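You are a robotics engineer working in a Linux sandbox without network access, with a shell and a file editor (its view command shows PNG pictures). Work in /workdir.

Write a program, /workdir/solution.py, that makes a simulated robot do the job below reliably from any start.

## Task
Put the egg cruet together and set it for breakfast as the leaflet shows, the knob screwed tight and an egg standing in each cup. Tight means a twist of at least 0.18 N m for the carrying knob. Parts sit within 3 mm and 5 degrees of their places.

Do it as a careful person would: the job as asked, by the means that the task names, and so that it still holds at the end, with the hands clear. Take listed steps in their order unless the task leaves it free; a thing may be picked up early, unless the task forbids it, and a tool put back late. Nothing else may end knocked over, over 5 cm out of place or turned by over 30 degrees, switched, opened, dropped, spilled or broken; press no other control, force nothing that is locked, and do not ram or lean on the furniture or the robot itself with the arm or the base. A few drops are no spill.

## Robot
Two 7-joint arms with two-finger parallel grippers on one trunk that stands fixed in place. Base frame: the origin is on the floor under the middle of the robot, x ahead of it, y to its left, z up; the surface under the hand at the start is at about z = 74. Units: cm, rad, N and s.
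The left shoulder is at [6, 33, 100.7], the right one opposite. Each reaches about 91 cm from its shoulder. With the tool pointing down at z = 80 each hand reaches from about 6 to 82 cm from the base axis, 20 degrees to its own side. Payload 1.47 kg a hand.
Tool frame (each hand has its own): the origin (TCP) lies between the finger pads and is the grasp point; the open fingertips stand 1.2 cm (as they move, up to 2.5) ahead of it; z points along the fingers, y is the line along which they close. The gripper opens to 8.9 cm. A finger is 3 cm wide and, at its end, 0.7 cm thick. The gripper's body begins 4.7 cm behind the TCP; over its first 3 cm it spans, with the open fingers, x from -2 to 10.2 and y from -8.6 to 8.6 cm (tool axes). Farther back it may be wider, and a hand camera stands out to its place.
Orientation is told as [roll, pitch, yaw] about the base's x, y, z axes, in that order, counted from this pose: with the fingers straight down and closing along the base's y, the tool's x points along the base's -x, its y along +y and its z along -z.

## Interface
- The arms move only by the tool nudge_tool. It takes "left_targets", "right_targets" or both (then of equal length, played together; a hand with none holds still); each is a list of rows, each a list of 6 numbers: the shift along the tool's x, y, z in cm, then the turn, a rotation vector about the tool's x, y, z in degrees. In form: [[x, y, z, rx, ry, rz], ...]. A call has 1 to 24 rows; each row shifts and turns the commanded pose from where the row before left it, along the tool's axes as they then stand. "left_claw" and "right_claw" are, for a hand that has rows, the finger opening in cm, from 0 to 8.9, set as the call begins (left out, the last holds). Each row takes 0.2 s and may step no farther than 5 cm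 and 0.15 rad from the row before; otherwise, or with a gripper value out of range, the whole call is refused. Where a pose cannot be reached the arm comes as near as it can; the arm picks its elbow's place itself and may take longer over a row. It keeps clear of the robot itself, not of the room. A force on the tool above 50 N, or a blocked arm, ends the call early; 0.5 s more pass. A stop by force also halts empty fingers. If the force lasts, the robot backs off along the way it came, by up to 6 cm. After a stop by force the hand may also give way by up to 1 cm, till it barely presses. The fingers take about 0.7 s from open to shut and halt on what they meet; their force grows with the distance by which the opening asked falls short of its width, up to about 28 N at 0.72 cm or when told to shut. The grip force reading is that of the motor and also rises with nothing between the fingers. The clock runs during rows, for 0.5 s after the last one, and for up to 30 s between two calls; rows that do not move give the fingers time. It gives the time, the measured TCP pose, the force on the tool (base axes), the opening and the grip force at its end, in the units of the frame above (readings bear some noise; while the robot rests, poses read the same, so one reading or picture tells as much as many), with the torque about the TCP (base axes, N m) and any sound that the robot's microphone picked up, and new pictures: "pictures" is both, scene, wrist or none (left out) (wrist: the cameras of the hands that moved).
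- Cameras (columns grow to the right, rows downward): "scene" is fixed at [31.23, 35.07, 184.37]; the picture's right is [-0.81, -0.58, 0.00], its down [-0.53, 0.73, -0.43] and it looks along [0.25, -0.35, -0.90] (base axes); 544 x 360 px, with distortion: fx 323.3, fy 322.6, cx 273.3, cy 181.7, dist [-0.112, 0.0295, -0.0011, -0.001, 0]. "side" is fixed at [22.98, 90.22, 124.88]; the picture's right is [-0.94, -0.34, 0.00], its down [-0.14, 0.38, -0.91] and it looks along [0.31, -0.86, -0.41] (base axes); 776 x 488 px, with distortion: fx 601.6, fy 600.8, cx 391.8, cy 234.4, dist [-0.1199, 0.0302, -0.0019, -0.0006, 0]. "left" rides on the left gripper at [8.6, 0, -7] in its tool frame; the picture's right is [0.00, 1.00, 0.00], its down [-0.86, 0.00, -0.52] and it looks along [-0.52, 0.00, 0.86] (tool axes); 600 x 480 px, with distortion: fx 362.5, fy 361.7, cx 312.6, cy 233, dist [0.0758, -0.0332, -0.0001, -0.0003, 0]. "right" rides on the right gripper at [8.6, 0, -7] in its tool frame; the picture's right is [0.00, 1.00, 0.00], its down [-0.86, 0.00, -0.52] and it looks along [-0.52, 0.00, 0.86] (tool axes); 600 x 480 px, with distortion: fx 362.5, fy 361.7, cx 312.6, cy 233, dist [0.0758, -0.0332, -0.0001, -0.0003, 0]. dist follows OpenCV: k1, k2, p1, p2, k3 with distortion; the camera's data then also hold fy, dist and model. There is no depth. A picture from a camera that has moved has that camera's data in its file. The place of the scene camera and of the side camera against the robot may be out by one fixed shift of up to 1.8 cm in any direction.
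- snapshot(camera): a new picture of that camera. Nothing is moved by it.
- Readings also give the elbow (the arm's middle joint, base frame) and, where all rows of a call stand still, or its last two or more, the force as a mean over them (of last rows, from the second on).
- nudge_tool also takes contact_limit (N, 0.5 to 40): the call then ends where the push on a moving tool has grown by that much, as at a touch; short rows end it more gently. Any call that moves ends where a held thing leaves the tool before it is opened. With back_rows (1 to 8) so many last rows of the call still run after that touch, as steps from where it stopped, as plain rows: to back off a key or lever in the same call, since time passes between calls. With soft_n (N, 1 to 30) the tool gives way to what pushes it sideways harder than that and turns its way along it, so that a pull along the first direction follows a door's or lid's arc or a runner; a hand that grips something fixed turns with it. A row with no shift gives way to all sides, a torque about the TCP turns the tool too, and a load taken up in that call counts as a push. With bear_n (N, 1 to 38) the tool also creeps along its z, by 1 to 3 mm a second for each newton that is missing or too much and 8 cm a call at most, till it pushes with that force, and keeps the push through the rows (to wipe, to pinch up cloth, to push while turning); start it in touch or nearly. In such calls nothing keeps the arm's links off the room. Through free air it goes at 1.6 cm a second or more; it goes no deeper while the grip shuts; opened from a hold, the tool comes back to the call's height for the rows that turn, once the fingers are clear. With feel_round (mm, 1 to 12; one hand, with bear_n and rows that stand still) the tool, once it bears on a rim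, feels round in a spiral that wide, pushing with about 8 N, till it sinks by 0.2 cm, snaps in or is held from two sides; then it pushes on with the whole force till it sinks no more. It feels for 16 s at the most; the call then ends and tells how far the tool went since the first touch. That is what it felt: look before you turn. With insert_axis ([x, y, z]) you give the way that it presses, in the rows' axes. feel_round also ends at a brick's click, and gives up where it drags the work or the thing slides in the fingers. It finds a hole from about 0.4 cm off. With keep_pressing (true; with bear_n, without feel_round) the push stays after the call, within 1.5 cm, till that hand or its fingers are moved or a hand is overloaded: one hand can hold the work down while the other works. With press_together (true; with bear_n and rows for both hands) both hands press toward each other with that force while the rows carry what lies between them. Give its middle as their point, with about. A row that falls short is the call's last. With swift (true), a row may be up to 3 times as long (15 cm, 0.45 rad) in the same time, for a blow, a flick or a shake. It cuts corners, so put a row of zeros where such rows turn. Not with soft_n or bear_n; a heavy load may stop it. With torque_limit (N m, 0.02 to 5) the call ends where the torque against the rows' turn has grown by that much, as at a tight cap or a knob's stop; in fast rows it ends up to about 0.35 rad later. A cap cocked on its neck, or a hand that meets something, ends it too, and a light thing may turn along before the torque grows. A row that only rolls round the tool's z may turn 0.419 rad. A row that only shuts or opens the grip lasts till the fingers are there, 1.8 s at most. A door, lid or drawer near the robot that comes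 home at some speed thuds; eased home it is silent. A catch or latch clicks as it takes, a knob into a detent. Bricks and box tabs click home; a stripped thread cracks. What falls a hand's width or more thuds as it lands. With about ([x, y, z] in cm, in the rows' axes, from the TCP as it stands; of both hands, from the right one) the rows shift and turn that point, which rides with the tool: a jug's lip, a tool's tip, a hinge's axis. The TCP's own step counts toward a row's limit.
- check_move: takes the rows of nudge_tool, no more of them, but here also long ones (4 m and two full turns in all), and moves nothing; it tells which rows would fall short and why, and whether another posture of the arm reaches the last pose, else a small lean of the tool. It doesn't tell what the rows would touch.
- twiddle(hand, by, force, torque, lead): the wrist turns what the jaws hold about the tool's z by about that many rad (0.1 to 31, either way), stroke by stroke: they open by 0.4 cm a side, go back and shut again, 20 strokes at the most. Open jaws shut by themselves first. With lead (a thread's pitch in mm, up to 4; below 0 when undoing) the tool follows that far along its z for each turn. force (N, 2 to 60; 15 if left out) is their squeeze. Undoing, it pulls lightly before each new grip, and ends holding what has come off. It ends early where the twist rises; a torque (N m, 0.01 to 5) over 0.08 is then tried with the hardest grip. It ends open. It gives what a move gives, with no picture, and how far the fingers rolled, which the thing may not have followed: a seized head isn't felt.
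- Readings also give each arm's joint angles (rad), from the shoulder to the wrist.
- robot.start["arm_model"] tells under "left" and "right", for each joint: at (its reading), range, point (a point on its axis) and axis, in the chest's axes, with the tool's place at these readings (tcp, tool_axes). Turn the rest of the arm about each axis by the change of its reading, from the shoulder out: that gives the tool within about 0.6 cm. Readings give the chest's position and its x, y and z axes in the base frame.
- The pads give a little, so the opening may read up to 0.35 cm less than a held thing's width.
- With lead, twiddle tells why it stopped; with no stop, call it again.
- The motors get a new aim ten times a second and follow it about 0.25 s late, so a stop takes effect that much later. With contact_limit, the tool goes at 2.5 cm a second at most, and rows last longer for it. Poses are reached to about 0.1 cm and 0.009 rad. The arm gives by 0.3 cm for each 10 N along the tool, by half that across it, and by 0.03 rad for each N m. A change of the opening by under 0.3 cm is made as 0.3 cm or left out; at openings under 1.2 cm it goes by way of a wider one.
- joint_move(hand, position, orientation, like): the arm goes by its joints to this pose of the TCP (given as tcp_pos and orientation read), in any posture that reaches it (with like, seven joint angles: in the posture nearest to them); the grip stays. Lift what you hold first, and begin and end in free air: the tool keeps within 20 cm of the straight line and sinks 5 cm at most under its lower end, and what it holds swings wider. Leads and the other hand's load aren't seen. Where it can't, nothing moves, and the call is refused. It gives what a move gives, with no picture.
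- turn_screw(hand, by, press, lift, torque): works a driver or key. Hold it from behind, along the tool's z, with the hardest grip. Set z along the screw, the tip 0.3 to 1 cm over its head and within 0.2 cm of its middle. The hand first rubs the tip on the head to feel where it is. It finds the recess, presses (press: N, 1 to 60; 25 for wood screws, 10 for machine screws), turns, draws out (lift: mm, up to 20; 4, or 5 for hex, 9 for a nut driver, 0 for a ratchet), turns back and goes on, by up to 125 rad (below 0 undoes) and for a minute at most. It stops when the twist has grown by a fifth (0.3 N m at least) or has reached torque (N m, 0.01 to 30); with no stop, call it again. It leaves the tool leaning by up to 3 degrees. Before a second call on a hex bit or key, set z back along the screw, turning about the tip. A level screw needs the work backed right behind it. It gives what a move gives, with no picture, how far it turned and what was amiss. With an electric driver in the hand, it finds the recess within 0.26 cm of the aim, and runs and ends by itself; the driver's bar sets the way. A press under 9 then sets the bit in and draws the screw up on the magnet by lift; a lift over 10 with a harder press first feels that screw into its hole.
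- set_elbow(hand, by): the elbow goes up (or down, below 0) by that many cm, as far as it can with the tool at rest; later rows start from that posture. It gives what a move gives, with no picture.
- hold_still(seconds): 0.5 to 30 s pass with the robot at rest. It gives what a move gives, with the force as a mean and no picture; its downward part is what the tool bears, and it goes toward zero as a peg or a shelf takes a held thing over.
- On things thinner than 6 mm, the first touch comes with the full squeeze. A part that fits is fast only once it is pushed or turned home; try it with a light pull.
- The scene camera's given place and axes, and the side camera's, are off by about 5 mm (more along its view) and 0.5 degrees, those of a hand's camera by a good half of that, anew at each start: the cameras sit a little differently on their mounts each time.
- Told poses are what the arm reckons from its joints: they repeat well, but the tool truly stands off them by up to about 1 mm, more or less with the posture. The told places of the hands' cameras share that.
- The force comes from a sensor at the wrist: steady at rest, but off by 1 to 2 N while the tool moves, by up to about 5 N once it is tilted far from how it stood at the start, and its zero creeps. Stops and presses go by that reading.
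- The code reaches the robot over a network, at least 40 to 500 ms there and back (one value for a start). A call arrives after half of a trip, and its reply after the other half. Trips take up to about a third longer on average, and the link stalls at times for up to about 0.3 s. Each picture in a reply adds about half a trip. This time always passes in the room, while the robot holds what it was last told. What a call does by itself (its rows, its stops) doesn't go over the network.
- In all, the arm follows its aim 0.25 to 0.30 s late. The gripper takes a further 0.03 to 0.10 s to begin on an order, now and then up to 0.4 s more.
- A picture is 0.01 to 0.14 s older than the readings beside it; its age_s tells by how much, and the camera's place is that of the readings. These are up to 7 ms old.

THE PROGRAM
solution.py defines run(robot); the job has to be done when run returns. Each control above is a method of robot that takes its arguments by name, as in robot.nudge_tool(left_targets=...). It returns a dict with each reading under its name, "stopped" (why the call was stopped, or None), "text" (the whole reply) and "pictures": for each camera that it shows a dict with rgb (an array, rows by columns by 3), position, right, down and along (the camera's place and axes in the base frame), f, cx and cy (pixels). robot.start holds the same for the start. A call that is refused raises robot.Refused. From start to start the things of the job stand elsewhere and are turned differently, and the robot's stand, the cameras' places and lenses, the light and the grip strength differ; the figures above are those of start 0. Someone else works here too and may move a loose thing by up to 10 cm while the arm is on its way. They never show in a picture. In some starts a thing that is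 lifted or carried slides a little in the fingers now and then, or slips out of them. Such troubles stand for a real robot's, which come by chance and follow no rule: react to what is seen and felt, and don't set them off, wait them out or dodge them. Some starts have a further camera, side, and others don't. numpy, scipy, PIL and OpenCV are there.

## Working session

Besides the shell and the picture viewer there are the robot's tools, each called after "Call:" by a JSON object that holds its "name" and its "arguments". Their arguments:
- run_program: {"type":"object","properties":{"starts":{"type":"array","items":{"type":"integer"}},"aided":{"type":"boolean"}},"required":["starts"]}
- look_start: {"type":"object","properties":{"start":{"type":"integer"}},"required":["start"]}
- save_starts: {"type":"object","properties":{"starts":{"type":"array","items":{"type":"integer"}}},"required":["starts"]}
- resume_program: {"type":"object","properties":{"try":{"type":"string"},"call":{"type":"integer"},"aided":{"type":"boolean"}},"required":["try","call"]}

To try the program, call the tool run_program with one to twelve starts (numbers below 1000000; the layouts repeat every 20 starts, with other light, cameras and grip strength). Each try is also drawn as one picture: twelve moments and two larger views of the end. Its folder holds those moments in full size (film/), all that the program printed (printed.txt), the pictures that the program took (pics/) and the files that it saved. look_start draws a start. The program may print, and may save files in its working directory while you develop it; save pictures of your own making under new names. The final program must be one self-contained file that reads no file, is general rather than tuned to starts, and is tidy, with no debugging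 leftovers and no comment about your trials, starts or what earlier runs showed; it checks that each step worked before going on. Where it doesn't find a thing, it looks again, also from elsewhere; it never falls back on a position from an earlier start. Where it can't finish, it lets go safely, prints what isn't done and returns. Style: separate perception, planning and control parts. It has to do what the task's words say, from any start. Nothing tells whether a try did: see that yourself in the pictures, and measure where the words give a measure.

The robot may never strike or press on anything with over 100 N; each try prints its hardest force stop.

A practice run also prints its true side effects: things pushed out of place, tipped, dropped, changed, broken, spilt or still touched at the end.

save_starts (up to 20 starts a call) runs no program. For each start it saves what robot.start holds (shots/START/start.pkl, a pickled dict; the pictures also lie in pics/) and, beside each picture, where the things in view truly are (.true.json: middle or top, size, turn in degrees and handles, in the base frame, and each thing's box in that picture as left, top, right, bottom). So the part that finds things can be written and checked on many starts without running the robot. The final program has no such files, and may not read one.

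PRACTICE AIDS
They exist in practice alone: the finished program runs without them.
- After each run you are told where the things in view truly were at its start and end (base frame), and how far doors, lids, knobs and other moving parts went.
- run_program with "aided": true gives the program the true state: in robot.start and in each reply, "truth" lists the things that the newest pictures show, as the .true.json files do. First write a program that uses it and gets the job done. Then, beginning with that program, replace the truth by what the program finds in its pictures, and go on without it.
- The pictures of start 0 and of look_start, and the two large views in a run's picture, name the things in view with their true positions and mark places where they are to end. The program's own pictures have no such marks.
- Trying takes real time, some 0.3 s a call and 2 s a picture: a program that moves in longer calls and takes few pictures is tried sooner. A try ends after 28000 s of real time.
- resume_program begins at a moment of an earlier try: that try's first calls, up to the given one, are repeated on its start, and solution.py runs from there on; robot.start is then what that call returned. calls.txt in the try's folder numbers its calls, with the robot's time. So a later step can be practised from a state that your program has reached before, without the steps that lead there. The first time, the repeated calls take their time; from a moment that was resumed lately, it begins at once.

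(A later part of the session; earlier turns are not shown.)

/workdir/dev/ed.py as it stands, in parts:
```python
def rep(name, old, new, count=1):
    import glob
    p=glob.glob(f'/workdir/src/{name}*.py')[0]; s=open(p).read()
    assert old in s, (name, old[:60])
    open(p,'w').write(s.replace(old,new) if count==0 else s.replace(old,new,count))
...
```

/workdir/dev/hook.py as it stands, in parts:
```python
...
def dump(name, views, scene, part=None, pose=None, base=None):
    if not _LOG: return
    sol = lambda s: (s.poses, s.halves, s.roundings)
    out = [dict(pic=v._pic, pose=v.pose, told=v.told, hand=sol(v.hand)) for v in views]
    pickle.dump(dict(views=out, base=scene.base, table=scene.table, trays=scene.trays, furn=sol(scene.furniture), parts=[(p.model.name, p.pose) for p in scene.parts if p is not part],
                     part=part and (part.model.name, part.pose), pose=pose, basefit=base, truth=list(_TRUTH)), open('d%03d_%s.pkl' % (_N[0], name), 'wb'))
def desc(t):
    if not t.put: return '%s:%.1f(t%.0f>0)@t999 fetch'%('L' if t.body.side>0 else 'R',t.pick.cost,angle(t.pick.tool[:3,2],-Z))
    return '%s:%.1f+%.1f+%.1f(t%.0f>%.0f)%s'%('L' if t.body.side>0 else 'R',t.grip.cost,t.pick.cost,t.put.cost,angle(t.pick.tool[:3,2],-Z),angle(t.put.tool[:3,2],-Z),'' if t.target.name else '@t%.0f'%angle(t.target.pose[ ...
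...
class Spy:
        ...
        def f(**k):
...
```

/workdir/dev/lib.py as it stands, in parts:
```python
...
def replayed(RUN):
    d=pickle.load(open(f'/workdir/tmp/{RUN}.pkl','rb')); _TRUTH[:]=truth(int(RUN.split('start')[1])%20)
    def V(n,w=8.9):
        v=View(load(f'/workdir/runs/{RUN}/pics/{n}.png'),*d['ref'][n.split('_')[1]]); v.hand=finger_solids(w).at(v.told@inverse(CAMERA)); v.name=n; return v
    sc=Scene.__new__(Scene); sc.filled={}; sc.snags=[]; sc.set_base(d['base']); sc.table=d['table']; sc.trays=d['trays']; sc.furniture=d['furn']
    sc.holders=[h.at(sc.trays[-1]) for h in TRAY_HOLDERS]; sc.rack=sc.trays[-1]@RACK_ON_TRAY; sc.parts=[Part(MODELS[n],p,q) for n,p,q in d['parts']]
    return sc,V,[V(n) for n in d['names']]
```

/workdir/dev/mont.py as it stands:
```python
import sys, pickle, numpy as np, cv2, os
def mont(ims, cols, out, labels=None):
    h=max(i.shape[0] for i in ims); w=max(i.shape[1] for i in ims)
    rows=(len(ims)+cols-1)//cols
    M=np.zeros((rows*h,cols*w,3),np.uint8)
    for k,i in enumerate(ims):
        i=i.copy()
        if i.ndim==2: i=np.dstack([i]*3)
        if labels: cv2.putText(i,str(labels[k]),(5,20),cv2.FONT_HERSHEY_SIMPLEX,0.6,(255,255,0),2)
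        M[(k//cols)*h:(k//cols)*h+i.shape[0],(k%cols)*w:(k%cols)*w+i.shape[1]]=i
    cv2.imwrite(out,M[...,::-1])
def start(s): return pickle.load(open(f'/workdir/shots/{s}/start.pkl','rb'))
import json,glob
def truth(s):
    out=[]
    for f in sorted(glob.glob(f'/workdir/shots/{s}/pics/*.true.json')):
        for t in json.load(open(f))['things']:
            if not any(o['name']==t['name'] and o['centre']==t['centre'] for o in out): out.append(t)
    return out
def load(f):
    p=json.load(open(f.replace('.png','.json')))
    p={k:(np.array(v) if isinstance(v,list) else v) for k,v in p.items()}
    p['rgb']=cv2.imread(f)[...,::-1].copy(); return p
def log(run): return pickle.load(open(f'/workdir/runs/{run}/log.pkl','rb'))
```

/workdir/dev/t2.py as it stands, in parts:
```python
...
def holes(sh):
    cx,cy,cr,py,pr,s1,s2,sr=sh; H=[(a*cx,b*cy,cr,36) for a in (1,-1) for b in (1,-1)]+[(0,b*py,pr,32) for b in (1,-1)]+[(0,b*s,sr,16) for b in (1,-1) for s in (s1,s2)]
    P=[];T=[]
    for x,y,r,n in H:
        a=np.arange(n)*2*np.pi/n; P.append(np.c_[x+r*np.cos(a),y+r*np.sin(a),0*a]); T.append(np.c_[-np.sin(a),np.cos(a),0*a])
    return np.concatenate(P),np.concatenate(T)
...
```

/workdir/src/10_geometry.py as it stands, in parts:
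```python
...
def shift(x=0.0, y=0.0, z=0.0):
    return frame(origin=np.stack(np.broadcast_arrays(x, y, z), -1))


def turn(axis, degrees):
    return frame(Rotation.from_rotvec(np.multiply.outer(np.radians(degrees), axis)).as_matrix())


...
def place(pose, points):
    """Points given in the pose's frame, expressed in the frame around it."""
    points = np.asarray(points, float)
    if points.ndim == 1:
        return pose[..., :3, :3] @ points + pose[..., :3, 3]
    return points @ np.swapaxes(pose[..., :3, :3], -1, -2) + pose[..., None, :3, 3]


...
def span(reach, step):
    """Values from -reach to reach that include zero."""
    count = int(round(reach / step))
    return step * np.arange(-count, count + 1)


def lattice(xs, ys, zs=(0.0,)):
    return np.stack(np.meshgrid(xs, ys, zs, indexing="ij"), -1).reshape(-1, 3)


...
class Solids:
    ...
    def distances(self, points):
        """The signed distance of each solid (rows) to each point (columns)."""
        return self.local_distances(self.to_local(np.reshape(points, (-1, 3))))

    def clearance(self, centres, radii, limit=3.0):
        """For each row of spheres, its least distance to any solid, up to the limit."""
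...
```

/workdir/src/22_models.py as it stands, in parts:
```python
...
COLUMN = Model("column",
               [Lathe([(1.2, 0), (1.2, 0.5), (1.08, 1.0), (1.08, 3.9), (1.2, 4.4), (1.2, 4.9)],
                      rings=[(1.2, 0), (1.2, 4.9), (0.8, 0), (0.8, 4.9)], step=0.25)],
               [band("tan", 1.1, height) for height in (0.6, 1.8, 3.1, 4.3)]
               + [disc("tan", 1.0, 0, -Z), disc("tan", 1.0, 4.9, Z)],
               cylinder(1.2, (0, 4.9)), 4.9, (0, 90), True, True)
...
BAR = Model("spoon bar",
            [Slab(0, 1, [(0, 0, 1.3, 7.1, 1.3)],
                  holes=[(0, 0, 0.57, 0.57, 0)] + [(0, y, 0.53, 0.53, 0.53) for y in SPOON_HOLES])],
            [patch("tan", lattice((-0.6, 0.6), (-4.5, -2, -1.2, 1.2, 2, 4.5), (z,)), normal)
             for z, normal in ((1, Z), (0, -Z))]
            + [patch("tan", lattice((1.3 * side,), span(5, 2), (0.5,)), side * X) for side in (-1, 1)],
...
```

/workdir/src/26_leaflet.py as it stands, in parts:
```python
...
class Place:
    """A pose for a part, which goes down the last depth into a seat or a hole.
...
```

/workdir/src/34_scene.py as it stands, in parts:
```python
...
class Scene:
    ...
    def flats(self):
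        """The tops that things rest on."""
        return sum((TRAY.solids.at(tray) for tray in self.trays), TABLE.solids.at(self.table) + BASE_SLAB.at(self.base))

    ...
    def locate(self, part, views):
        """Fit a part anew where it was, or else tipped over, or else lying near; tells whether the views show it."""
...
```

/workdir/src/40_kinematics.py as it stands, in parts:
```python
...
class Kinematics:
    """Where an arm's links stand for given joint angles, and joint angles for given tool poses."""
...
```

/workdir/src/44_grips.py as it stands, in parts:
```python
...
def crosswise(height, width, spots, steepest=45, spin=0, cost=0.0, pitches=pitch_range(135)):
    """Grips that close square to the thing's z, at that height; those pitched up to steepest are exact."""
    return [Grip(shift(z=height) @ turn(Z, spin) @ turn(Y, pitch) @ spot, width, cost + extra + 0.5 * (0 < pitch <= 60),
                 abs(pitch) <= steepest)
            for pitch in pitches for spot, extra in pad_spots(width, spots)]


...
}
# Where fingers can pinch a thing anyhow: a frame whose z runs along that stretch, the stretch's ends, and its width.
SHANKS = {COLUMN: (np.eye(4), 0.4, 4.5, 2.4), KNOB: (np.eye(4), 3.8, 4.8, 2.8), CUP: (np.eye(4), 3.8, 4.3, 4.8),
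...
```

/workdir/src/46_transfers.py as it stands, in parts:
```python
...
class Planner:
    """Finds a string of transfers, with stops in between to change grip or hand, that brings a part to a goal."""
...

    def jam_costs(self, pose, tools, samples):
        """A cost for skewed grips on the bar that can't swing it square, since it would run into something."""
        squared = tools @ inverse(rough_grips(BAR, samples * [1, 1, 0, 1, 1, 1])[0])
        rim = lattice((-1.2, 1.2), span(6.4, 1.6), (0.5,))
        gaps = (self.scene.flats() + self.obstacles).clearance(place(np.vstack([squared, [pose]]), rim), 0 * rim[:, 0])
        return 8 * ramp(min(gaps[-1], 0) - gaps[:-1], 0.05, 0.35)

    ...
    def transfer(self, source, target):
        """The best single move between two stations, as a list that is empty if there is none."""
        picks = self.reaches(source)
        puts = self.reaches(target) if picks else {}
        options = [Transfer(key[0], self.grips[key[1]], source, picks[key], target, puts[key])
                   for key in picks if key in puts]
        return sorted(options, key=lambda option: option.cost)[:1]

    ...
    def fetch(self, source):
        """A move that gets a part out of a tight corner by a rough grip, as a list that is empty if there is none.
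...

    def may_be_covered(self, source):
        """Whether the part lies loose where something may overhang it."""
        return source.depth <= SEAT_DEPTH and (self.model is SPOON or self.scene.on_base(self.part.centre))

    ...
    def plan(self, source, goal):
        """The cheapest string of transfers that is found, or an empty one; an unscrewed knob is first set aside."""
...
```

View /workdir/tmp/a.png

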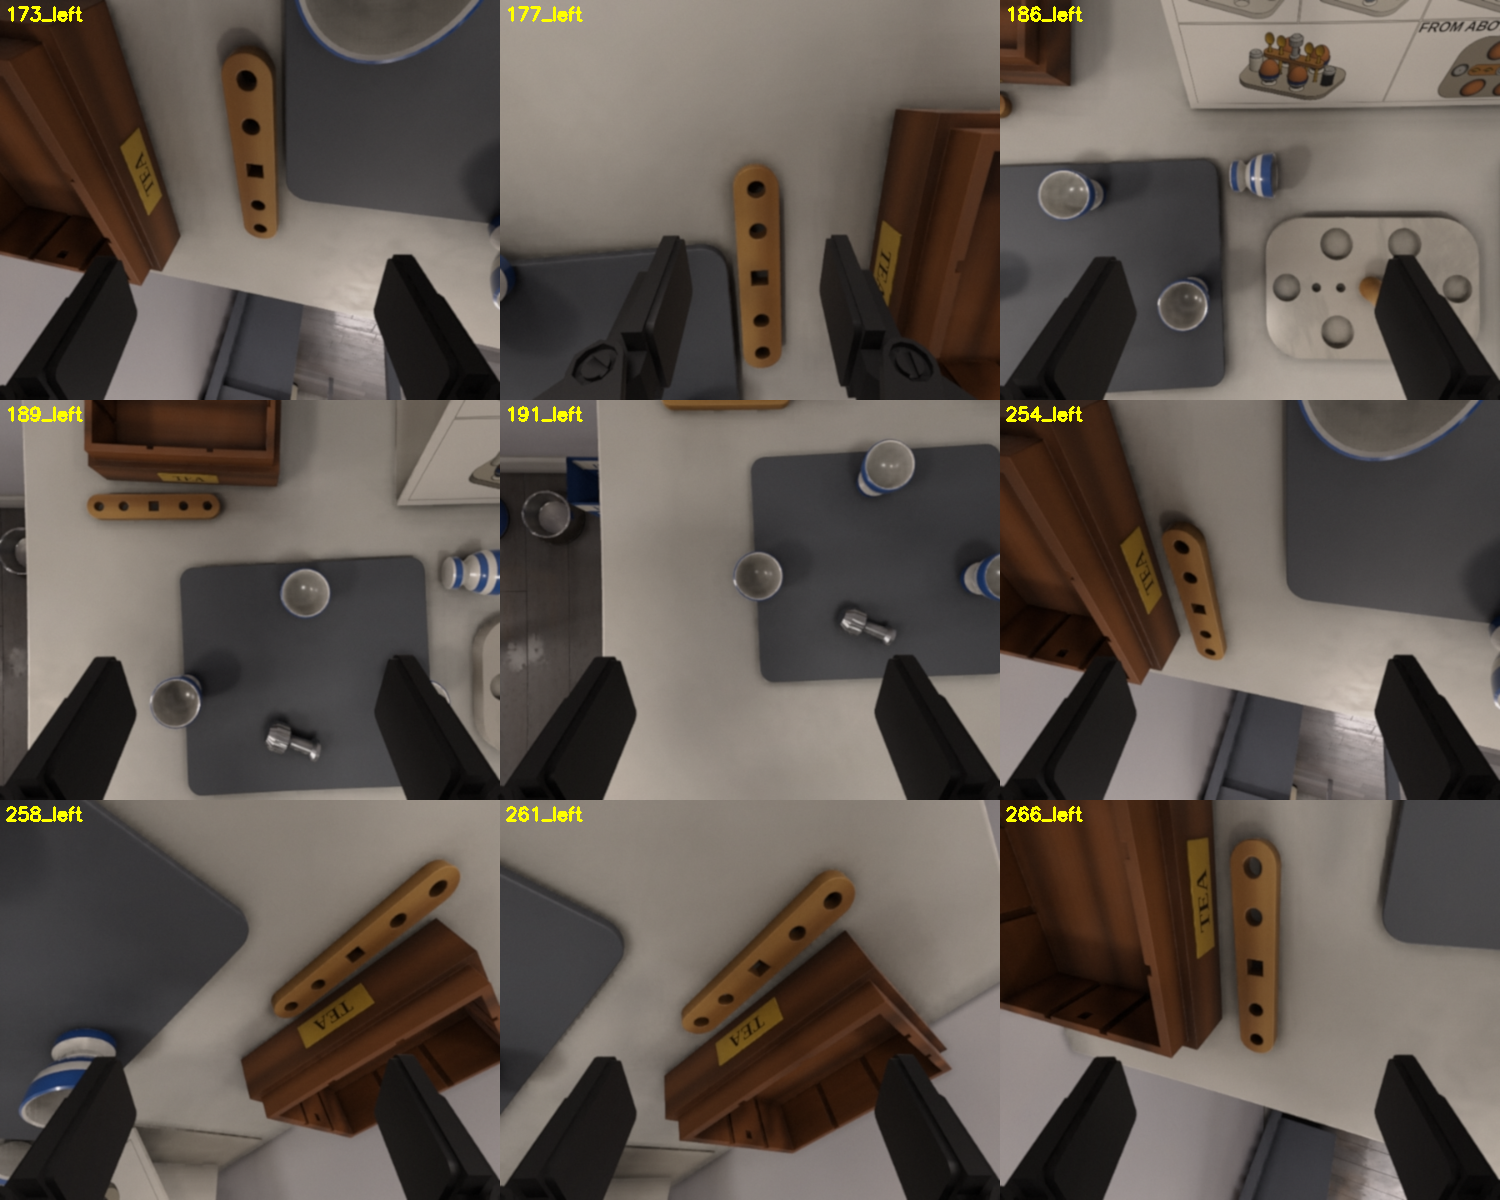

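```bash
cd /workdir/dev; cat /tmp/one163.txt; cat ../src/50_control.py ../src/54_lookout.py ../src/26_leaflet.py; cat x8.py; cat build.py; cat ed.py
```

```text
('051_start163', 'white 146 cup:67,65,63,57 pot:75,61 kno: | ')
# ======================================================================================
# Control
# ======================================================================================


class Trouble(Exception):
    """A step went wrong; looking again and starting it afresh may help."""


class Refusal(Trouble):
    """The robot didn't take a call, and nothing has moved."""


class Bump(Trouble):
    """An arm was stopped on a way that was thought to be free."""


class Slip(Trouble):
    """A part has left the fingers at the pose that it now has."""

    def __init__(self, part):
        super().__init__(f"the {part.model.name} slipped out of the fingers")
        self.part = part


class Arm:
    """One arm with its hand and camera. Poses are in the frame that its camera's data are told in."""

    def __init__(self, robot, hand):
        self.robot, self.hand = robot, hand
        self.body = Kinematics(robot.start, hand)
        self.mount, self.offset, self.bias = np.eye(4), np.zeros(3), np.zeros(3)
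        self.hold = None
        self.take(robot.start)

    def take(self, reply):
        readings = {key.removeprefix(self.hand + "_"): value for key, value in reply.items()}
        axes = Rotation.from_euler("xyz", readings["orientation"]).as_matrix()
        self.pose = frame(axes, readings["tcp_pos"] + self.bias + self.offset) @ FINGERS_DOWN
        self.joints = np.array(readings["joint angles"])
        self.width = readings["gripper_width"]
        self.force, self.torque = np.array(readings["force"]), np.array(readings["ft_torque"])
        self.stopped = reply.get("stopped")
        return reply

    def call(self, control, **arguments):
        try:
            reply = self.take(getattr(self.robot, control)(**arguments))
        except self.robot.Refused as refusal:
            raise Refusal(f"{control} was refused: {refusal}") from refusal
        if self.hold and (self.width < self.hold.width / 2 or "left the tool" in (self.stopped or "")):
            dbg('SLIP', self.hold.width, self.width, self.pose[:3, 3])  #DBG
            hold, self.hold = self.hold, None
            hold.part.pose = self.pose @ hold.pose
            raise Slip(hold.part)
        return reply

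    def nudge(self, rows, claw=None, **options):
        if claw is not None:
            options[self.hand + "_claw"] = float(np.clip(claw, 0, FULL_OPENING))
        return self.call("nudge_tool", **{self.hand + "_targets": np.asarray(rows, float).tolist()}, **options)

    def rows(self, start, target, pace):
        way, rotation = (target - start)[:3, 3], start[:3, :3].T @ rotation_between(start, target)
        count = int(max(1, np.ceil(np.linalg.norm(way) / pace), np.ceil(np.linalg.norm(rotation) / 0.1)))
        axes = start[:3, :3] @ Rotation.from_rotvec(np.outer(np.arange(count) / count, rotation)).as_matrix()
        return np.hstack([way @ axes, np.tile(np.degrees(rotation), (count, 1))]) / count

    def glide(self, *legs, **options):
        """Move the tool straight along (target, cm per row) legs; tells whether it got there unstopped."""
        starts = [self.pose] + [target for target, _ in legs]
        rows = np.concatenate([self.rows(start, *leg) for start, leg in zip(starts, legs)])
        for first in range(0, len(rows), 24):
            self.nudge(rows[first:first + 24], **options)
            if self.stopped:
                return False
        return True

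    def swing(self, joints, target=None):
        """Go by the joints to a posture, or else by nudges along the same way; the target is the exact end pose."""
        target = self.body.tool(joints[None])[0] if target is None else target
        orientation = Rotation.from_matrix((target @ FINGERS_DOWN)[:3, :3]).as_euler("xyz")
        try:
            self.call("joint_move", hand=self.hand, position=(target[:3, 3] - self.bias - self.offset).tolist(),
                      orientation=orientation.tolist(), like=joints.tolist())
        except Refusal:
            poses = list(self.body.tool(between(self.joints, joints, 0.08))[:-1]) + [target]
            self.glide(*[(pose, 3.0) for pose in poses], contact_limit=10)
            dbg('nudged instead', (self.pose - target)[:3, 3], self.joints - joints)  #DBG
        if self.stopped:
            raise Bump(f"the {self.hand} arm was stopped: {self.stopped}")
        if np.linalg.norm((self.pose - target)[:3, 3]) > 2:
            raise Trouble(f"the {self.hand} arm didn't get where it should")

    def pass_through(self, postures):
        """Go from posture to posture as long as the arm takes them; tells whether it did to the end."""
        for posture in postures:
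            self.swing(posture)
            if np.abs(self.joints - posture).max() > 0.6:
                dbg('other posture', self.joints, posture)  #DBG
                return False
        return True

    def set_opening(self, width):
        self.nudge(np.zeros((1, 6)), width)

    def view_of(self, picture):
        view = View(picture, self.mount, self.offset)
        tool = view.told @ inverse(CAMERA)
        self.bias += (tool - self.pose)[:3, 3]
        self.pose = tool
        view.hand = finger_solids(self.width).at(tool)
        return view

    def look(self, opening=None):
        return self.view_of(self.nudge(np.zeros((1, 6)), opening, pictures="wrist")["pictures"][self.hand])

    @property
    def load(self):
        hold = self.hold
        return Load(self.width, place(hold.pose, hold.part.model.hull[::19])) if hold else Load(self.width)


class Lookout:
    """Takes the hands' cameras to where they are needed and keeps the scene up to date."""

    def __init__(self, arms):
        self.arms, self.scene = arms, arms.scene
        self.surveyed = False

    def calibrate_camera(self, arm):
        """Correct a camera's mount by views of the base, which the left one thereby also finds exactly."""
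        scene, middle = self.scene, self.scene.base[:3, 3]
        way = middle - arm.body.shoulder
        bearing = np.degrees(np.arctan2(way[1], way[0]))
        poses = list(tool_pose(middle, bearing, 22) @ shift(z=-20) @ turn(Z, (-135, -45, 45, 135)))
        poses += [tool_pose(middle, bearing + side, 40) @ shift(z=-19) for side in (-55, 55)]
        views = self.arms.tour(arm, [(pose, None) for pose in poses])
        mount, base, used = calibrate(views, scene.base)
        dbg('calib', arm.hand, used, mount[:3, 3], np.degrees(Rotation.from_matrix(mount[:3, :3]).as_rotvec()), base[:3, 3], np.degrees(Rotation.from_matrix(base[:3, :3]).as_rotvec()))  #DBG
        if used < 3:
            raise Trouble("the base can't be seen well enough")
        if arm is self.arms.left:
            scene.set_base(base)
        correction = (scene.base - base)[:3, 3]
        arm.mount, arm.offset = mount, arm.offset + correction
        for view in views:
            view.pose = shift(*correction) @ view.told @ mount
        return [views[1], views[-1]]

    def survey(self, arm):
        """Pictures from above of the arm's half of the table; while a part is missing, from ever new angles."""
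        scene = self.scene
        spots = [(*scene.base[:2, 3] + (dx, arm.body.side * dy), scene.level)
                 for dx, dy in ((10, 12), (10, 35), (-2, 43), (-2, 20), (-14, 14), (-14, 38))]
        eyes = frame((tool_pose((0, 0, 0), 0, (31, 31, 31, 31, 22, 22)) @ CAMERA)[:, :3, :3], spots)
        if self.surveyed and any(map(scene.missing, STOCK)):
            eyes = eyes @ turn(Z, RANDOM.uniform(-60, 60, len(eyes))) @ turn(X, RANDOM.uniform(-10, 25, len(eyes))) \
                @ turn(Y, RANDOM.uniform(-25, 25, len(eyes))) @ shift(z=4)
        return self.arms.tour(arm, [(pose, None) for pose in eyes @ shift(z=-35) @ inverse(CAMERA)])

    def circle(self, arm):
        """Pictures of the cruet from round the arm's side of it."""
        middle = self.scene.base[:3, 3] + 4 * Z
        poses = [tool_pose(middle, -arm.body.side * bearing, tilt) @ shift(z=-19) @ turn(Z, spin)
                 for bearing, tilt, spin in ((10, 20, 180), (65, 25, 180), (65, 25, 90 * arm.body.side), (35, 15, 0))]
        return self.arms.tour(arm, [(pose, None) for pose in poses])

    def look_round(self):
        """Find the base, the furniture and the parts."""
        scene, views = self.scene, []
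        if not scene.base_seen and not scene.find_base(self.survey(self.arms.left)):
            raise Trouble("the base isn't to be seen")
        for arm in self.arms:
            arm.mount = np.eye(4)
            views += self.calibrate_camera(arm) + self.survey(arm)
        scene.find_table(views)
        scene.find_fixtures(views)
        self.surveyed = True
        self.find_parts(views, [])

    def find_parts(self, views, refuted):
        """Find the missing parts in the views; what isn't clear in them has to stand a close look."""
        scene, known = self.scene, list(self.scene.parts)
        sightings = scene.find_parts(views, refuted)
        weak = self.weed_out([part for part in scene.parts if part not in known and part.quality < CLEAR], SURE)
        if weak:
            self.find_parts(views, refuted + weak)
        else:
            for model in filter(scene.missing, STOCK):
                self.examine([part for part in sightings if part.model is model], scene.missing(model) + 4)

    def weed_out(self, parts, least):
        """Forget those of the parts that don't show well enough from close by, and give them."""
        for part in parts:
            self.inspect(part)
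        gone = [part for part in parts if part.quality <= least]
        dbg('gone', [(part.model.name, show(part.model, part.pose)) for part in gone])  #DBG
        self.scene.parts = [part for part in self.scene.parts if part not in gone]
        return gone

    def examine(self, sightings, most):
        """Go close to at most so many doubtful sightings of one kind, and take up the best."""
        scene, examined = self.scene, []
        for part in sightings:
            if scene.missing(part.model) and scene.plausible(part.model, part.pose) and len(examined) < most \
                    and not any(map(part.same_as, examined)):
                examined.append(part)
                self.inspect(part)
                scene.adopt(examined, SURE)
        scene.adopt(examined, LIKELY)

    def look_again(self, fixed):
        """Go over the whole table anew for all parts but the fixed ones."""
        dbg('LOOK AGAIN')  #DBG
        scene, views = self.scene, []
        for arm in self.arms.in_turn():
            views += self.survey(arm) + self.circle(arm)[:2]
        scene.track_base(scene.nearest_views(views, scene.base[:3, 3], 4))
        doubtful = [part for part in scene.parts if part not in fixed and not scene.confirm(part, views)]
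        self.find_parts(views, self.weed_out(doubtful, LIKELY))

    def tell_pots_apart(self):
        """The salt pot and the pepper pot, which is the darker one when both are seen from close by."""
        pots = [part for part in self.scene.parts if part.model is POT]
        for pot in pots:
            if len(pot.tones) < 8:
                self.inspect(pot)
        dbg('pots', [np.median(pot.tones) for pot in pots])  #DBG
        if len(pots) < 2 or not all(pot.tones for pot in pots):
            raise Trouble("the two pots aren't both to be seen")
        return dict(zip(("pepper pot", "salt pot"), sorted(pots, key=lambda pot: np.median(pot.tones))))

    def inspect(self, part, sides=2):
        """Look at a part from close by and from several sides; gives the views if it is still about where it was."""
        options = {arm: viewpoints(self.scene, arm.body, arm.joints, part, sides) for arm in self.arms}
        part.quality = 0.0
        for arm in sorted(self.arms, key=lambda arm: options[arm][1] - 2.5 * (arm is self.arms.busy)):
            views = self.arms.tour(arm, options[arm][0])
            if len(views) > 1:
                dump('inspect', views, self.scene, part)  #DBG
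                return views if self.scene.locate(part, views) else []
        return []


@dataclass(eq=False)
class Place:
    """A pose for a part, which goes down the last depth into a seat or a hole.

    The leaflet's places have names; on names the place that one is in, if that isn't the base itself.
    From a covered place the part has to be drawn aside before it is raised.
    """
    model: Model
    pose: np.ndarray
    depth: float = 0.0
    name: str = ""
    on: str = ""
    covered: bool = False

    @property
    def in_rack(self):
        return self.model is SPOON and self.depth > 0 and not self.name

    @property
    def rise(self):
        """How high above it a part is free to be carried."""
        return max(self.depth + 2.5, 5.0)

    @property
    def slack(self):
        """How far above it a part may seem to come to rest and yet be in; the knob still has to be screwed down."""
        if not self.depth:
            return 1.0
        return (THREAD_LENGTH + self.depth) / 2 if self.model is KNOB else 0.55

    def keeps(self, short, retried):
        """Whether a part that stops so far short may be let go, since it may just have slid down in the fingers."""
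        if self.model is SPOON:
            return short < 2.2
        return short < (1.3 if retried and self.model is not KNOB else self.slack)

    def at(self, pose):
        return replace(self, pose=pose @ self.pose)


SEAT_DEPTH, POT_DEPTH, SPOON_DEPTH, EGG_HEIGHT = 0.8, 0.8, 0.8, 1.95
SEAT_HOLLOWS = sum([cylinder(1.75, (-SEAT_DEPTH, 0), x, y) for x, y in CUP_SEATS]
                   + [cylinder(1.5, (-POT_DEPTH, 0), 0, y) for y in POT_SEATS.values()], NOTHING)
THREAD_LENGTH, THREAD_PITCH = 0.6, 0.1
BAR_TOP = COLUMN.height + BAR.height
LEAFLET_STEPS = (
    [Place(COLUMN, shift(), STUD_HEIGHT, "column"),
     Place(BAR, shift(z=COLUMN.height), STUD_HEIGHT - COLUMN.height, "spoon bar"),
     Place(KNOB, shift(z=BAR_TOP), STUD_HEIGHT - BAR_TOP, "knob")]
    + [Place(CUP, shift(x, y, -SEAT_DEPTH), SEAT_DEPTH, f"cup {k + 1}") for k, (x, y) in enumerate(CUP_SEATS)]
    + [Place(EGG, shift(x, y, EGG_HEIGHT - SEAT_DEPTH), CUP.height - EGG_HEIGHT, f"egg {k + 1}", f"cup {k + 1}")
       for k, (x, y) in enumerate(CUP_SEATS)]
    + [Place(POT, shift(0, y, -POT_DEPTH), POT_DEPTH, name) for name, y in POT_SEATS.items()]
    + [Place(SPOON, shift(0, y, -SPOON_DEPTH), BAR_TOP + SPOON_DEPTH, f"spoon {k + 1}", "spoon bar")
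       for k, y in enumerate(SPOON_HOLES)])
TRAY_HOLDERS = ([Place(EGG, shift(x, y, TRAY_HEIGHT + 0.2), 0.7) for x, y in RINGS]
                + [Place(SPOON, RACK_ON_TRAY @ shift(y=y, z=-RACK_DEPTH), RACK_DEPTH) for y in RACK_HOLES])


def run(robot):
    st = dict(robot.start); pics = dict(robot.snapshot(camera='left')['pictures']); pics.update(robot.snapshot(camera='right')['pictures'])
    st['pictures'] = pics; robot.start = st
    job = Job(robot); sc = job.scene; job.handler.knob_tight = True
    d = pickle.load(open('/workdir/runs/040_start146/calib.pkl', 'rb'))
    sc.set_base(d['base']); sc.base_seen = True; job.arms.busy = job.arms.left
    job.arms.draw_up(job.arms.left)
    sc.table = d['table']; sc.trays = d['trays']; sc.furniture = Solids(*d['furn'])
    sc.holders = [h.at(sc.trays[-1]) for h in TRAY_HOLDERS]; sc.rack = sc.trays[-1] @ RACK_ON_TRAY
    for a in job.arms: a.mount, a.offset = d['ref'][a.hand]; a.look()
    job.lookout.surveyed = True
    sc.filled = {g: Part(g.model, g.pose.copy(), 0.7) for g in sc.places[:6]}; sc.parts = list(sc.filled.values())
    d = pickle.load(open('/workdir/runs/046_start146/d091_inspect.pkl', 'rb')); M = {m.name: m for m in STOCK}
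    sc.parts += [Part(M[n], p, 0.7) for n, p in d['parts'] if n in ('egg', 'spoon', 'pot')]
    cup = Part(CUP, pickle.load(open('/workdir/tmp/cup146.pkl', 'rb')), 0.7); sc.parts.append(cup)
    salt = min((p for p in sc.parts if p.model is POT), key=lambda p: p.centre[0])
    def stash(part, pose):
        spot = Place(part.model, pose, covered=True)
        for _ in range(3):
            job.lookout.inspect(part)
            pl = Planner(sc, [a.body for a in job.arms], part); plan = pl.plan(Place(part.model, part.pose), spot); t = plan[0]
            dbg('STASH', [desc(t) for t in plan])
            if t.target is not spot: job.handler.move(pl, t); continue
            arm = next(a for a in job.arms if a.body is t.body)
            job.handler.take(arm, pl, t); tool = t.put.tool; aside = 6 * Y
            job.arms.travel(arm, shift(*aside + 10 * Z) @ tool, t.put.joints)
            arm.glide((shift(*aside + 0.15 * Z) @ tool, 1.0)); arm.glide((shift(z=0.1) @ tool, 0.4), contact_limit=4)
            part.pose = arm.pose @ arm.hold.pose; job.handler.release(arm, t.grip.width + 0.7, t.put.way)
            return
    def attempt(goal):
        for _ in range(3):
            try: return job.fill(goal)
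            except Trouble as e:
                dbg('TROUBLE', e); print('setback', e)
                for a in job.arms:
                    if a.hold: job.handler.free_hand(a)
                    job.arms.draw_up(a)
    stash(cup, shift(63.6, 13.5, sc.base[2, 3]) @ turn(Z, 90) @ CUP.resting((79,))[0]); attempt(sc.places[6])
    stash(salt, shift(66.0, 15.0, sc.base[2, 3]) @ POT.resting((90,))[0]); attempt(sc.places[11])
    job.finish()
import glob,sys
src=''.join(open(f).read() for f in sorted(glob.glob('/workdir/src/*.py')))
if sys.argv[1:]==['final']:
    src=''.join(l for l in src.splitlines(True) if not l.rstrip().endswith('#DBG'))
    open('/workdir/solution.py','w').write(src.rstrip()+'\n')
else:
    src+=open('/workdir/dev/hook.py').read()
    for f in sys.argv[1:]: src+=open(f).read()
    src+='\nrun = hooked(run)\n'
    open('/workdir/solution.py','w').write(src)
compile(open('/workdir/solution.py').read(),'solution.py','exec')
def rep(name, old, new, count=1):
    import glob
    p=glob.glob(f'/workdir/src/{name}*.py')[0]; s=open(p).read()
    assert old in s, (name, old[:60])
    open(p,'w').write(s.replace(old,new) if count==0 else s.replace(old,new,count))
def cut(name, a, b, new):
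    import glob
    p=glob.glob(f'/workdir/src/{name}*.py')[0]; s=open(p).read()
    i=s.index(a); j=s.index(b,i) if b else len(s)
    open(p,'w').write(s[:i]+new+s[j:])
```

```bash
cd /workdir/dev; cat t106.py; cat hook.py; grep -n "^BAR\|^TRAY\|^TABLE\|^WALLS" -A6 ../src/22_models.py; sed -n 1,75p ../src/22_models.py
```

```text
from lib import *
st=start(6); bodies=[Kinematics(st,h) for h in ('left','right')]; bodies[0].other,bodies[1].other=bodies[::-1]
views,sc,part,d=loaddump('../runs/049_start146/d936_inspect.pkl'); sc.parts.append(part)
goal=next(g for g in sc.places if g.name=='salt pot')
if __name__=='__main__':
  pl=Planner(sc,bodies,part); src=Place(POT,part.pose)
  print(len(pl.reaches(src)), [desc(t) for t in pl.plan(src,goal)])
  for g in endwise(POT,0.7):
    tools=src.pose@POT.twins@g.tool; tilts=angle(tools[:,:3,2],-Z); tools=tools[(tilts<80)&(tools[:,1,2]<0.1)]
    ways=-6*tools[:,:3,2]
    gaps,floor=pl.hand_gaps(tools,np.full(len(tools),g.width+LEAST_PLAY),ways,5,-3)
    now=pl.obstacles.clearance(place(tools,hand_centres(g.width+LEAST_PLAY)),HAND_RADII)
    print('tilt',angle(tools[:,:3,2],-Z).round(),'now',now.round(2),'gaps',gaps.round(2),'floor',floor.round(2),[pl.arm_costs(b,tools,ways,5)[1].round(1) for b in bodies])
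# ---- development hook (never in the final file) ----
import os, pickle, time, sys
np.set_printoptions(suppress=True, linewidth=200, precision=2)
_LOG = None; _TRUTH = []; _CLOCK = [0]; _N = [0]; _PICS = [0]
def dbg(*a):
    s = ' '.join('%.2f' % x if isinstance(x, (float, np.floating)) else str(x) for x in a)
    if _LOG: print('[%d %.0f %.0f]' % (_N[0], _CLOCK[0], time.process_time()), s, file=_LOG, flush=True)
    elif VERBOSE: print(s)
VERBOSE = True
def show(model, pose):
    return '%s t%.0f h%.0f' % (model.centre(pose).round(2), angle(pose[:3, 2], Z), np.degrees(np.arctan2(pose[1, 2], pose[0, 2])))
_NAMES = {'column': 'wooden column', 'cup': 'egg cup', 'egg': 'boiled egg', 'spoon': 'egg spoon'}
def err(model, pose):
    c = [t for t in _TRUTH if t['name'].endswith(model.name)]
    if not c: return ''
    t = min(c, key=lambda t: np.linalg.norm(t['centre'] - model.centre(pose)))
    return 'ERR %s truth tilt %s' % ((model.centre(pose) - t['centre']).round(2), t['tilt'])
_D = [0]
def dump(name, views, scene, part=None, pose=None, base=None):
    if not _LOG: return
    sol = lambda s: (s.poses, s.halves, s.roundings)
    out = [dict(pic=v._pic, pose=v.pose, told=v.told, hand=sol(v.hand)) for v in views]
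    pickle.dump(dict(views=out, base=scene.base, table=scene.table, trays=scene.trays, furn=sol(scene.furniture), parts=[(p.model.name, p.pose) for p in scene.parts if p is not part],
                     part=part and (part.model.name, part.pose), pose=pose, basefit=base, truth=list(_TRUTH)), open('d%03d_%s.pkl' % (_N[0], name), 'wb'))
def desc(t):
    if not t.put: return '%s:%.1f(t%.0f>0)@t999 fetch'%('L' if t.body.side>0 else 'R',t.pick.cost,angle(t.pick.tool[:3,2],-Z))
    return '%s:%.1f+%.1f+%.1f(t%.0f>%.0f)%s'%('L' if t.body.side>0 else 'R',t.grip.cost,t.pick.cost,t.put.cost,angle(t.pick.tool[:3,2],-Z),angle(t.put.tool[:3,2],-Z),'' if t.target.name else '@t%.0f'%angle(t.target.pose[:3,2],Z))
_view_init = View.__init__
def _vi(self, picture, *a, **k):
    _view_init(self, picture, *a, **k); self._pic = picture
View.__init__ = _vi
class Spy:
    def __init__(s, robot): s.r = robot; s.start = robot.start; s.Refused = robot.Refused; s.last = robot.start
    def __getattr__(s, name):
        def f(**k):
            _N[0] += 1
            try: r = getattr(s.r, name)(**k)
            except s.Refused as e: dbg('REFUSED', name, e, np.round(k.get('position', 0), 1), np.round(k.get('like', 0), 2), 'from', np.round(s.last.get(k.get('hand', 'left') + '_joint angles'), 2)); raise
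            _CLOCK[0] = r.get('clock', _CLOCK[0]); s.last = r
            if r.get('truth') is not None and r.get('pictures'): _TRUTH[:] = r['truth']
            extra = [l for l in r.get('text', '').split('\n') if l and not l.startswith(('clock', 'left_', 'right_', 'chest', 'truth', 'left joints', 'right joints'))]
            if r.get('stopped') or any('sound' in e or 'hear' in e for e in extra) or name == 'twiddle' or k.get('feel_round'): dbg('   >>', name, str(r.get('stopped')).split('; the comm')[0].replace('the force on the tool changed by as much as was asked', 'touch'), '|', ' | '.join(e for e in extra if not e.startswith('stopped'))[:200])
            return r
        return f
def hooked(main):
    def run(robot):
        global _LOG
        _LOG = open('log.txt', 'w')
        try:
            import re; from json import load as _l; from glob import glob as _g
            s = int(re.search(r'start(\d+)', os.getcwd()).group(1)) % 20
            _TRUTH[:] = [t for f in _g(f'/workdir/shots/{s}/pics/*.true.json') for t in _l(open(f))['things']]
        except Exception as e: dbg('no truth', e)
        number = int(re.search(r'start(\d+)', os.getcwd()).group(1))
        if 500 <= number < 600:
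            globals()['MOST_SETBACKS'] = 30
            _deliver = Handler.deliver; drops = []; rng = np.random.default_rng(number)
            def deliver(self, arm, grip, target, reach):
                if target.model is SPOON and target.name and len(drops) < 6 and (target.name not in drops or rng.random() < 0.4):
                    drops.append(target.name)
                    f = rng.choice([0, rng.uniform(0.1, 1), rng.uniform(0.5, 1), 1])
                    way = f * (shift(z=target.rise) @ reach.tool - arm.pose)[:3, 3]; way[:2] += rng.normal(size=2)
                    way[2] = (shift(z=target.rise) @ reach.tool - arm.pose)[2, 3] if f else 0
                    self.arms.try_travel(arm, shift(*way) @ arm.pose @ turn(X, rng.normal() * 4), arm.joints)
                    hold, arm.hold = arm.hold, None
                    hold.part.pose = arm.pose @ hold.pose; arm.set_opening(2.0)
                    dbg('TEST DROP', f, arm.pose[:3, 3])
                    raise Slip(hold.part)
                _deliver(self, arm, grip, target, reach)
            Handler.deliver = deliver
        try: main(Spy(robot))
        except Exception:
            import traceback; dbg(traceback.format_exc()); print('CRASH', traceback.format_exc()[-300:])
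        import resource; dbg("end", "maxrss MB", resource.getrusage(resource.RUSAGE_SELF).ru_maxrss // 1024)
    return run
125:BAR = Model("spoon bar",
126-            [Slab(0, 1, [(0, 0, 1.3, 7.1, 1.3)],
127-                  holes=[(0, 0, 0.57, 0.57, 0)] + [(0, y, 0.53, 0.53, 0.53) for y in SPOON_HOLES])],
128-            [patch("tan", lattice((-0.6, 0.6), (-4.5, -2, -1.2, 1.2, 2, 4.5), (z,)), normal)
129-             for z, normal in ((1, Z), (0, -Z))]
130-            + [patch("tan", lattice((1.3 * side,), span(5, 2), (0.5,)), side * X) for side in (-1, 1)],
131-            box((-1.3, 1.3), (-7.1, 7.1), (0, 1), 1.3), 1.0, (0, 35, 90), reversible=True)
--
152:TABLE = Model("table", [Slab(-0.1, 0, [(0, 0, 40, 60, 0)], step=2.0)],
153-              [patch("white", lattice((-36, -25, 0), (-56, 56)), Z)], box((-40, 40), (-60, 60), (-10, 0)))
154:WALLS = box((-140, 60), (-80, -60), (-70, 200)) + box((40, 60), (-80, 160), (-70, 200)) \
155-    + box((-100, -77), (-80, 160), (-70, 200))
156:TRAY_HEIGHT = 0.9
157:TRAY = Model("tray", [Slab(0, TRAY_HEIGHT, [(0, 0, 12.6, 13.6, 1.5)], step=1.0)],
158-             [patch("dark", lattice((-11.8, 11.8), span(12, 4), (TRAY_HEIGHT,)), Z),
159-              patch("dark", lattice(span(8, 4), (-12.8, 12.8), (TRAY_HEIGHT,)), Z)],
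160-             box((-12.6, 12.6), (-13.6, 13.6), (0, TRAY_HEIGHT), 1.5))
161-RINGS = [(x, y) for x in (-0.3, -8.5) for y in (9.2, 1.0)]
162-RACK_HOLES, RACK_DEPTH, RACK_ON_TRAY = (6.75, 2.25, -2.25, -6.75), 3.1, shift(8.45, 3.9, 4.0)
163-RACK = Model("rack",
--
167:TRAY_FITTINGS = sum((cylinder(2.0, (0, 1.8), x, y) for x, y in RINGS), RACK.solids.at(RACK_ON_TRAY))
168-LEAFLET_LEAN = turn(Y, -60)
169-LEAFLET = Model("leaflet", [Slab(-0.1, 0, [(14.85, 0, 14.85, 21, 0)], step=1.0)],
170-                [patch("white", lattice((0.5, 29), span(20, 4)), Z)], box((0, 29.7), (-21, 21), (-8, 0)))
171-TEA_BOX = Model("tea box",
172-                [Slab(0, 4.2, [(0, 0, 6.2, 9.5, 0)], step=1.0), Slab(5.3, 5.4, holes=[(0, 0, 4.7, 8.0, 0)], step=1.0)],
173-                [patch("brown", lattice((-5.4, 0), (-8.7, -4, 4, 8.7), (4.2,)), Z),
PAINTS = ("tan", "brown", "yellow", "blue", "white", "dark", "plain")


def band(paint, radius, height, slope=0.0):
    """Spots of paint round a turned shape, as rows of point, normal and paint number."""
    radial = turn(Z, np.arange(0, 360, 30))[:, :3, 0]
    return np.column_stack([radius * radial + height * Z, unit(radial + slope * Z), np.full(12, PAINTS.index(paint))])


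def patch(paint, points, normal):
    return np.column_stack([points, np.tile(normal, (len(points), 1)), np.full(len(points), PAINTS.index(paint))])


def disc(paint, radius, height, normal):
    return patch(paint, band(paint, radius, height)[::2, :3], normal)


@dataclass(eq=False)
class Model:
    """A kind of thing. Its z runs from foot to top; rests are the tilts at which it is likely to lie.

    A turned thing looks the same all round its z, a reversible one is the same upside down,
    and one that stands can be left on its foot on a flat top.
    """
    name: str
    shapes: list
    spots: list
    solids: Solids
    height: float = 0.0
    rests: tuple = (0,)
    turned: bool = False
    reversible: bool = False
    stands: bool = True

    def edges(self, eyes):
        return [np.concatenate(parts, 1) for parts in zip(*(shape.edges(eyes) for shape in self.shapes))]

    def paint(self, eyes):
        """The spots of paint, their paint numbers and, for each eye, which of them face it."""
        spots = np.concatenate(self.spots)
        facing = (unit(eyes[:, None] - spots[:, :3]) * spots[:, 3:6]).sum(-1) > 0.35
        return spots[:, :3], spots[:, 6].astype(int), facing

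    @cached_property
    def hull(self):
        """Points all over the surface."""
        return self.edges(100 * unit(lattice((-1, 0.1, 1), (-1, 0.1, 1), (-0.8, 0.1, 0.8))))[0].reshape(-1, 3)

    def centre(self, pose):
        return place(pose, self.height / 2 * Z)

    def lowest(self, pose):
        return place(pose, self.hull)[..., 2].min(-1)

    @cached_property
    def twins(self):
        """The changes of pose that leave it as it is."""
        spins = turn(Z, np.arange(0, 360, 15 if self.turned else 180))
        return products([np.eye(4), shift(z=self.height) @ turn(Y, 180)][:1 + self.reversible], spins)

    @cached_property
    def tumbles(self):
        """Changes of pose that tip it over every way about its middle; a spoon may also twist or lean in its hole."""
        tips = products(turn(Z, np.arange(0, 360, 60 if self.turned else 180)),
                        turn(Y, (35, 70, 105, 145)[:3 if self.reversible else 4]))
        if not self.turned and not self.stands:
            headings = turn(Z, np.arange(0, 360, 60))
            tips = np.concatenate([tips, turn(Z, (45, 90, 135)), headings @ turn(X, 12) @ inverse(headings)])
        return shift(z=self.height / 2) @ tips @ shift(z=-self.height / 2)

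    def aligned(self, pose, like):
        """The pose that means the same as the given one and is most like the other."""
        pose = max(pose @ self.twins, key=lambda twin: (twin[:3, :3] * like[:3, :3]).sum())
        return frame((swing(like[:3, 2], pose[:3, 2]) @ like)[:3, :3], pose[:3, 3]) if self.turned else pose
```

```bash
cd /workdir/dev; cat > e72.py <<'E'
from ed import *
rep('44', '''# Where fingers can pinch a thing anyhow''', '''# Ways to set the fingertips' corners on the bar's top, between its holes.
PRESSES = [crosswise(BAR.height, 2.6, [(1.5 * np.sign(pitch), 0, 0)], -1, pitches=(pitch,))[0]
           for pitch in (-45, -30, -15, 15, 30, 45)]
BAR_RIM = lattice((-1.2, 1.2), span(6.4, 1.6), (0.5,))
# Where fingers can pinch a thing anyhow''')
rep('46', '''    def jam_costs(self, pose, tools, samples):''', '''    def bar_gaps(self, poses):
        """How near the bar's sides come to other things at these poses."""
        return (self.scene.flats() + self.obstacles).clearance(place(poses, BAR_RIM), 0 * BAR_RIM[:, 0])

    def jam_costs(self, pose, tools, samples):''')
rep('46', '''        rim = lattice((-1.2, 1.2), span(6.4, 1.6), (0.5,))
        gaps = (self.scene.flats() + self.obstacles).clearance(place(np.vstack([squared, [pose]]), rim), 0 * rim[:, 0])
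''', '''        gaps = self.bar_gaps(np.vstack([squared, [pose]]))
''')
rep('46', '''    def may_be_covered(self, source):''', '''    def drags(self, source):
        """Moves that slide a flat-lying bar over its top without running it into anything or off an edge."""
        presser, least = Planner(self.scene, self.bodies, self.part, PRESSES), self.bar_gaps(source.pose[None])[0]
        for heading in turn(Z, np.arange(0, 360, 30))[:, :3, 0]:
            for length in range(1, 8):
                stop = Place(BAR, shift(*length * heading) @ source.pose)
                borne = self.scene.flats().distances(place(stop.pose, BAR_RIM / 2)).min(0).max() < 0.6
                if not borne or self.bar_gaps(stop.pose[None])[0] < min(least, 0.4) - 0.05:
                    break
                steps = [step for step in presser.transfer(source, stop) if np.allclose(step.pick.way, step.put.way)]
                if not steps:
                    break
                yield steps[0]

    def may_be_covered(self, source):''')
E
python e72.py; cat > t108.py <<'E'
from lib import *
import time
st=start(3); bodies=[Kinematics(st,h) for h in ('left','right')]; bodies[0].other,bodies[1].other=bodies[::-1]
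sc,V,views=replayed('051_start163')
bar=next(p for p in sc.parts if p.model is BAR); col=next(p for p in sc.parts if p.model is COLUMN); col.pose=sc.places[0].pose
goal=sc.places[1]
d=pickle.load(open('/workdir/tmp/051_start163.pkl','rb')); f=d['furn']; d['furn']=(f.poses,f.halves,f.roundings); pickle.dump(d,open('/workdir/tmp/c163.pkl','wb'))
if __name__=='__main__':
  pl=Planner(sc,bodies,bar); print('start',[desc(t) for t in pl.plan(Place(BAR,bar.pose),goal)])
  bar.pose=shift(4.7,4.8,0)@bar.pose
  print(sc.locate(bar,[V('261_left'),V('266_left')]))
  pl=Planner(sc,bodies,bar); src=Place(BAR,bar.pose); print(pl.bar_gaps(bar.pose[None]), bodies[0].shoulder)
  t=time.time(); ds=list(pl.drags(src)); print(len(ds),time.time()-t)
  for s in ds:
    t=time.time(); print((s.target.pose-src.pose)[:2,3].round(1),desc(s),[desc(t) for t in pl.fetch(s.target)],'%.1f'%(time.time()-t),flush=True)
E
timeout 200 python t108.py
```

```text
start ['L:10.4(t7>0)@t999 fetch']
locate spoon bar [83.14 48.82 74.54] t0 h84 q 0.82 1.00 2.0 ERR [4.64 4.92 0.04] truth tilt 0
True
[0.481] [  5.977  33.012 100.7  ]
38 0.8440473079681396
[0.5 0.9] L:0.5+2.5+6.5(t15>15)@t0 [] 1.4
[0. 1.] L:0.5+2.5+3.5(t15>15)@t0 [] 1.5
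[0. 2.] L:0.5+2.5+5.0(t15>15)@t0 [] 1.5
[0. 3.] L:0.5+2.5+6.8(t15>15)@t0 [] 1.5
[0. 4.] L:0.5+2.5+8.9(t15>15)@t0 [] 1.4
[0. 5.] L:0.5+2.5+11.6(t15>15)@t0 [] 1.5
[0. 6.] L:0.5+2.5+14.6(t15>15)@t0 [] 1.5
[-0.5  0.9] L:0.5+2.5+2.3(t15>15)@t0 [] 1.7
[-1.   1.7] L:0.5+2.5+2.0(t15>15)@t0 [] 1.6
[-1.5  2.6] L:0.5+2.5+1.8(t15>15)@t0 ['L:17.8(t30>0)@t999 fetch'] 1.8
[-2.   3.5] L:0.5+2.5+1.7(t15>15)@t0 ['L:11.9(t29>0)@t999 fetch'] 1.7
[-2.5  4.3] L:0.5+2.5+1.5(t15>15)@t0 ['L:9.5(t29>0)@t999 fetch'] 1.9
[-3.   5.2] L:0.5+2.5+1.4(t15>15)@t0 ['L:7.0(t33>0)@t999 fetch'] 1.8
[-3.5  6.1] L:0.5+2.5+1.2(t15>15)@t0 ['L:6.0(t61>0)@t999 fetch'] 1.9
[-0.9  0.5] L:0.5+2.5+1.9(t15>15)@t0 [] 1.6
[-1.7  1. ] L:0.5+2.5+1.4(t15>15)@t0 ['L:14.7(t35>0)@t999 fetch'] 1.8
[-2.6  1.5] L:0.5+2.5+0.9(t15>15)@t0 ['L:9.0(t30>0)@t999 fetch'] 1.7
[-3.5  2. ] L:0.5+2.5+0.6(t15>15)@t0 ['L:6.1(t28>0)@t999 fetch'] 1.9
[-4.3  2.5] L:0.5+2.5+0.6(t15>15)@t0 ['L:5.4(t23>0)@t999 fetch'] 1.9
[-1.  0.] L:0.5+2.5+1.7(t15>15)@t0 [] 1.8
[-2.  0.] L:0.5+2.5+1.1(t15>15)@t0 ['L:14.4(t28>0)@t999 fetch'] 1.8
[-3.  0.] L:0.5+2.5+0.6(t15>15)@t0 ['L:7.7(t28>0)@t999 fetch'] 1.9
[-4.  0.] L:0.5+2.5+0.9(t15>15)@t0 ['L:5.5(t28>0)@t999 fetch'] 1.9
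[-0.9 -0.5] L:0.5+2.5+1.7(t15>15)@t0 [] 1.6
[-1.7 -1. ] L:0.5+2.5+1.1(t15>15)@t0 [] 1.7
[-2.6 -1.5] L:0.5+2.5+0.6(t15>15)@t0 ['L:11.8(t18>0)@t999 fetch'] 2.0
[-0.5 -0.9] L:0.5+2.5+1.9(t15>15)@t0 [] 1.7
[-1.  -1.7] L:0.5+2.5+1.5(t15>15)@t0 [] 1.9
[-1.5 -2.6] L:0.5+2.5+1.0(t15>15)@t0 [] 1.9
[-2.  -3.5] L:0.5+2.5+0.6(t15>15)@t0 ['L:15.9(t28>0)@t999 fetch'] 1.9
[-2.5 -4.3] L:0.5+2.5+0.5(t15>15)@t0 ['L:9.9(t26>0)@t999 fetch'] 1.9
[ 0. -1.] L:0.5+2.5+2.3(t15>15)@t0 [] 1.5
[ 0. -2.] L:0.5+2.5+2.1(t15>15)@t0 [] 1.5
[ 0. -3.] L:0.5+2.5+2.0(t15>15)@t0 [] 1.4
[ 0. -4.] L:0.5+2.5+1.8(t15>15)@t0 [] 1.5
[ 0. -5.] L:0.5+2.5+1.7(t15>15)@t0 [] 1.5
[ 0. -6.] L:0.5+2.5+1.6(t15>15)@t0 [] 1.7
[ 0. -7.] L:0.5+2.5+1.5(t15>15)@t0 [] 1.7
```

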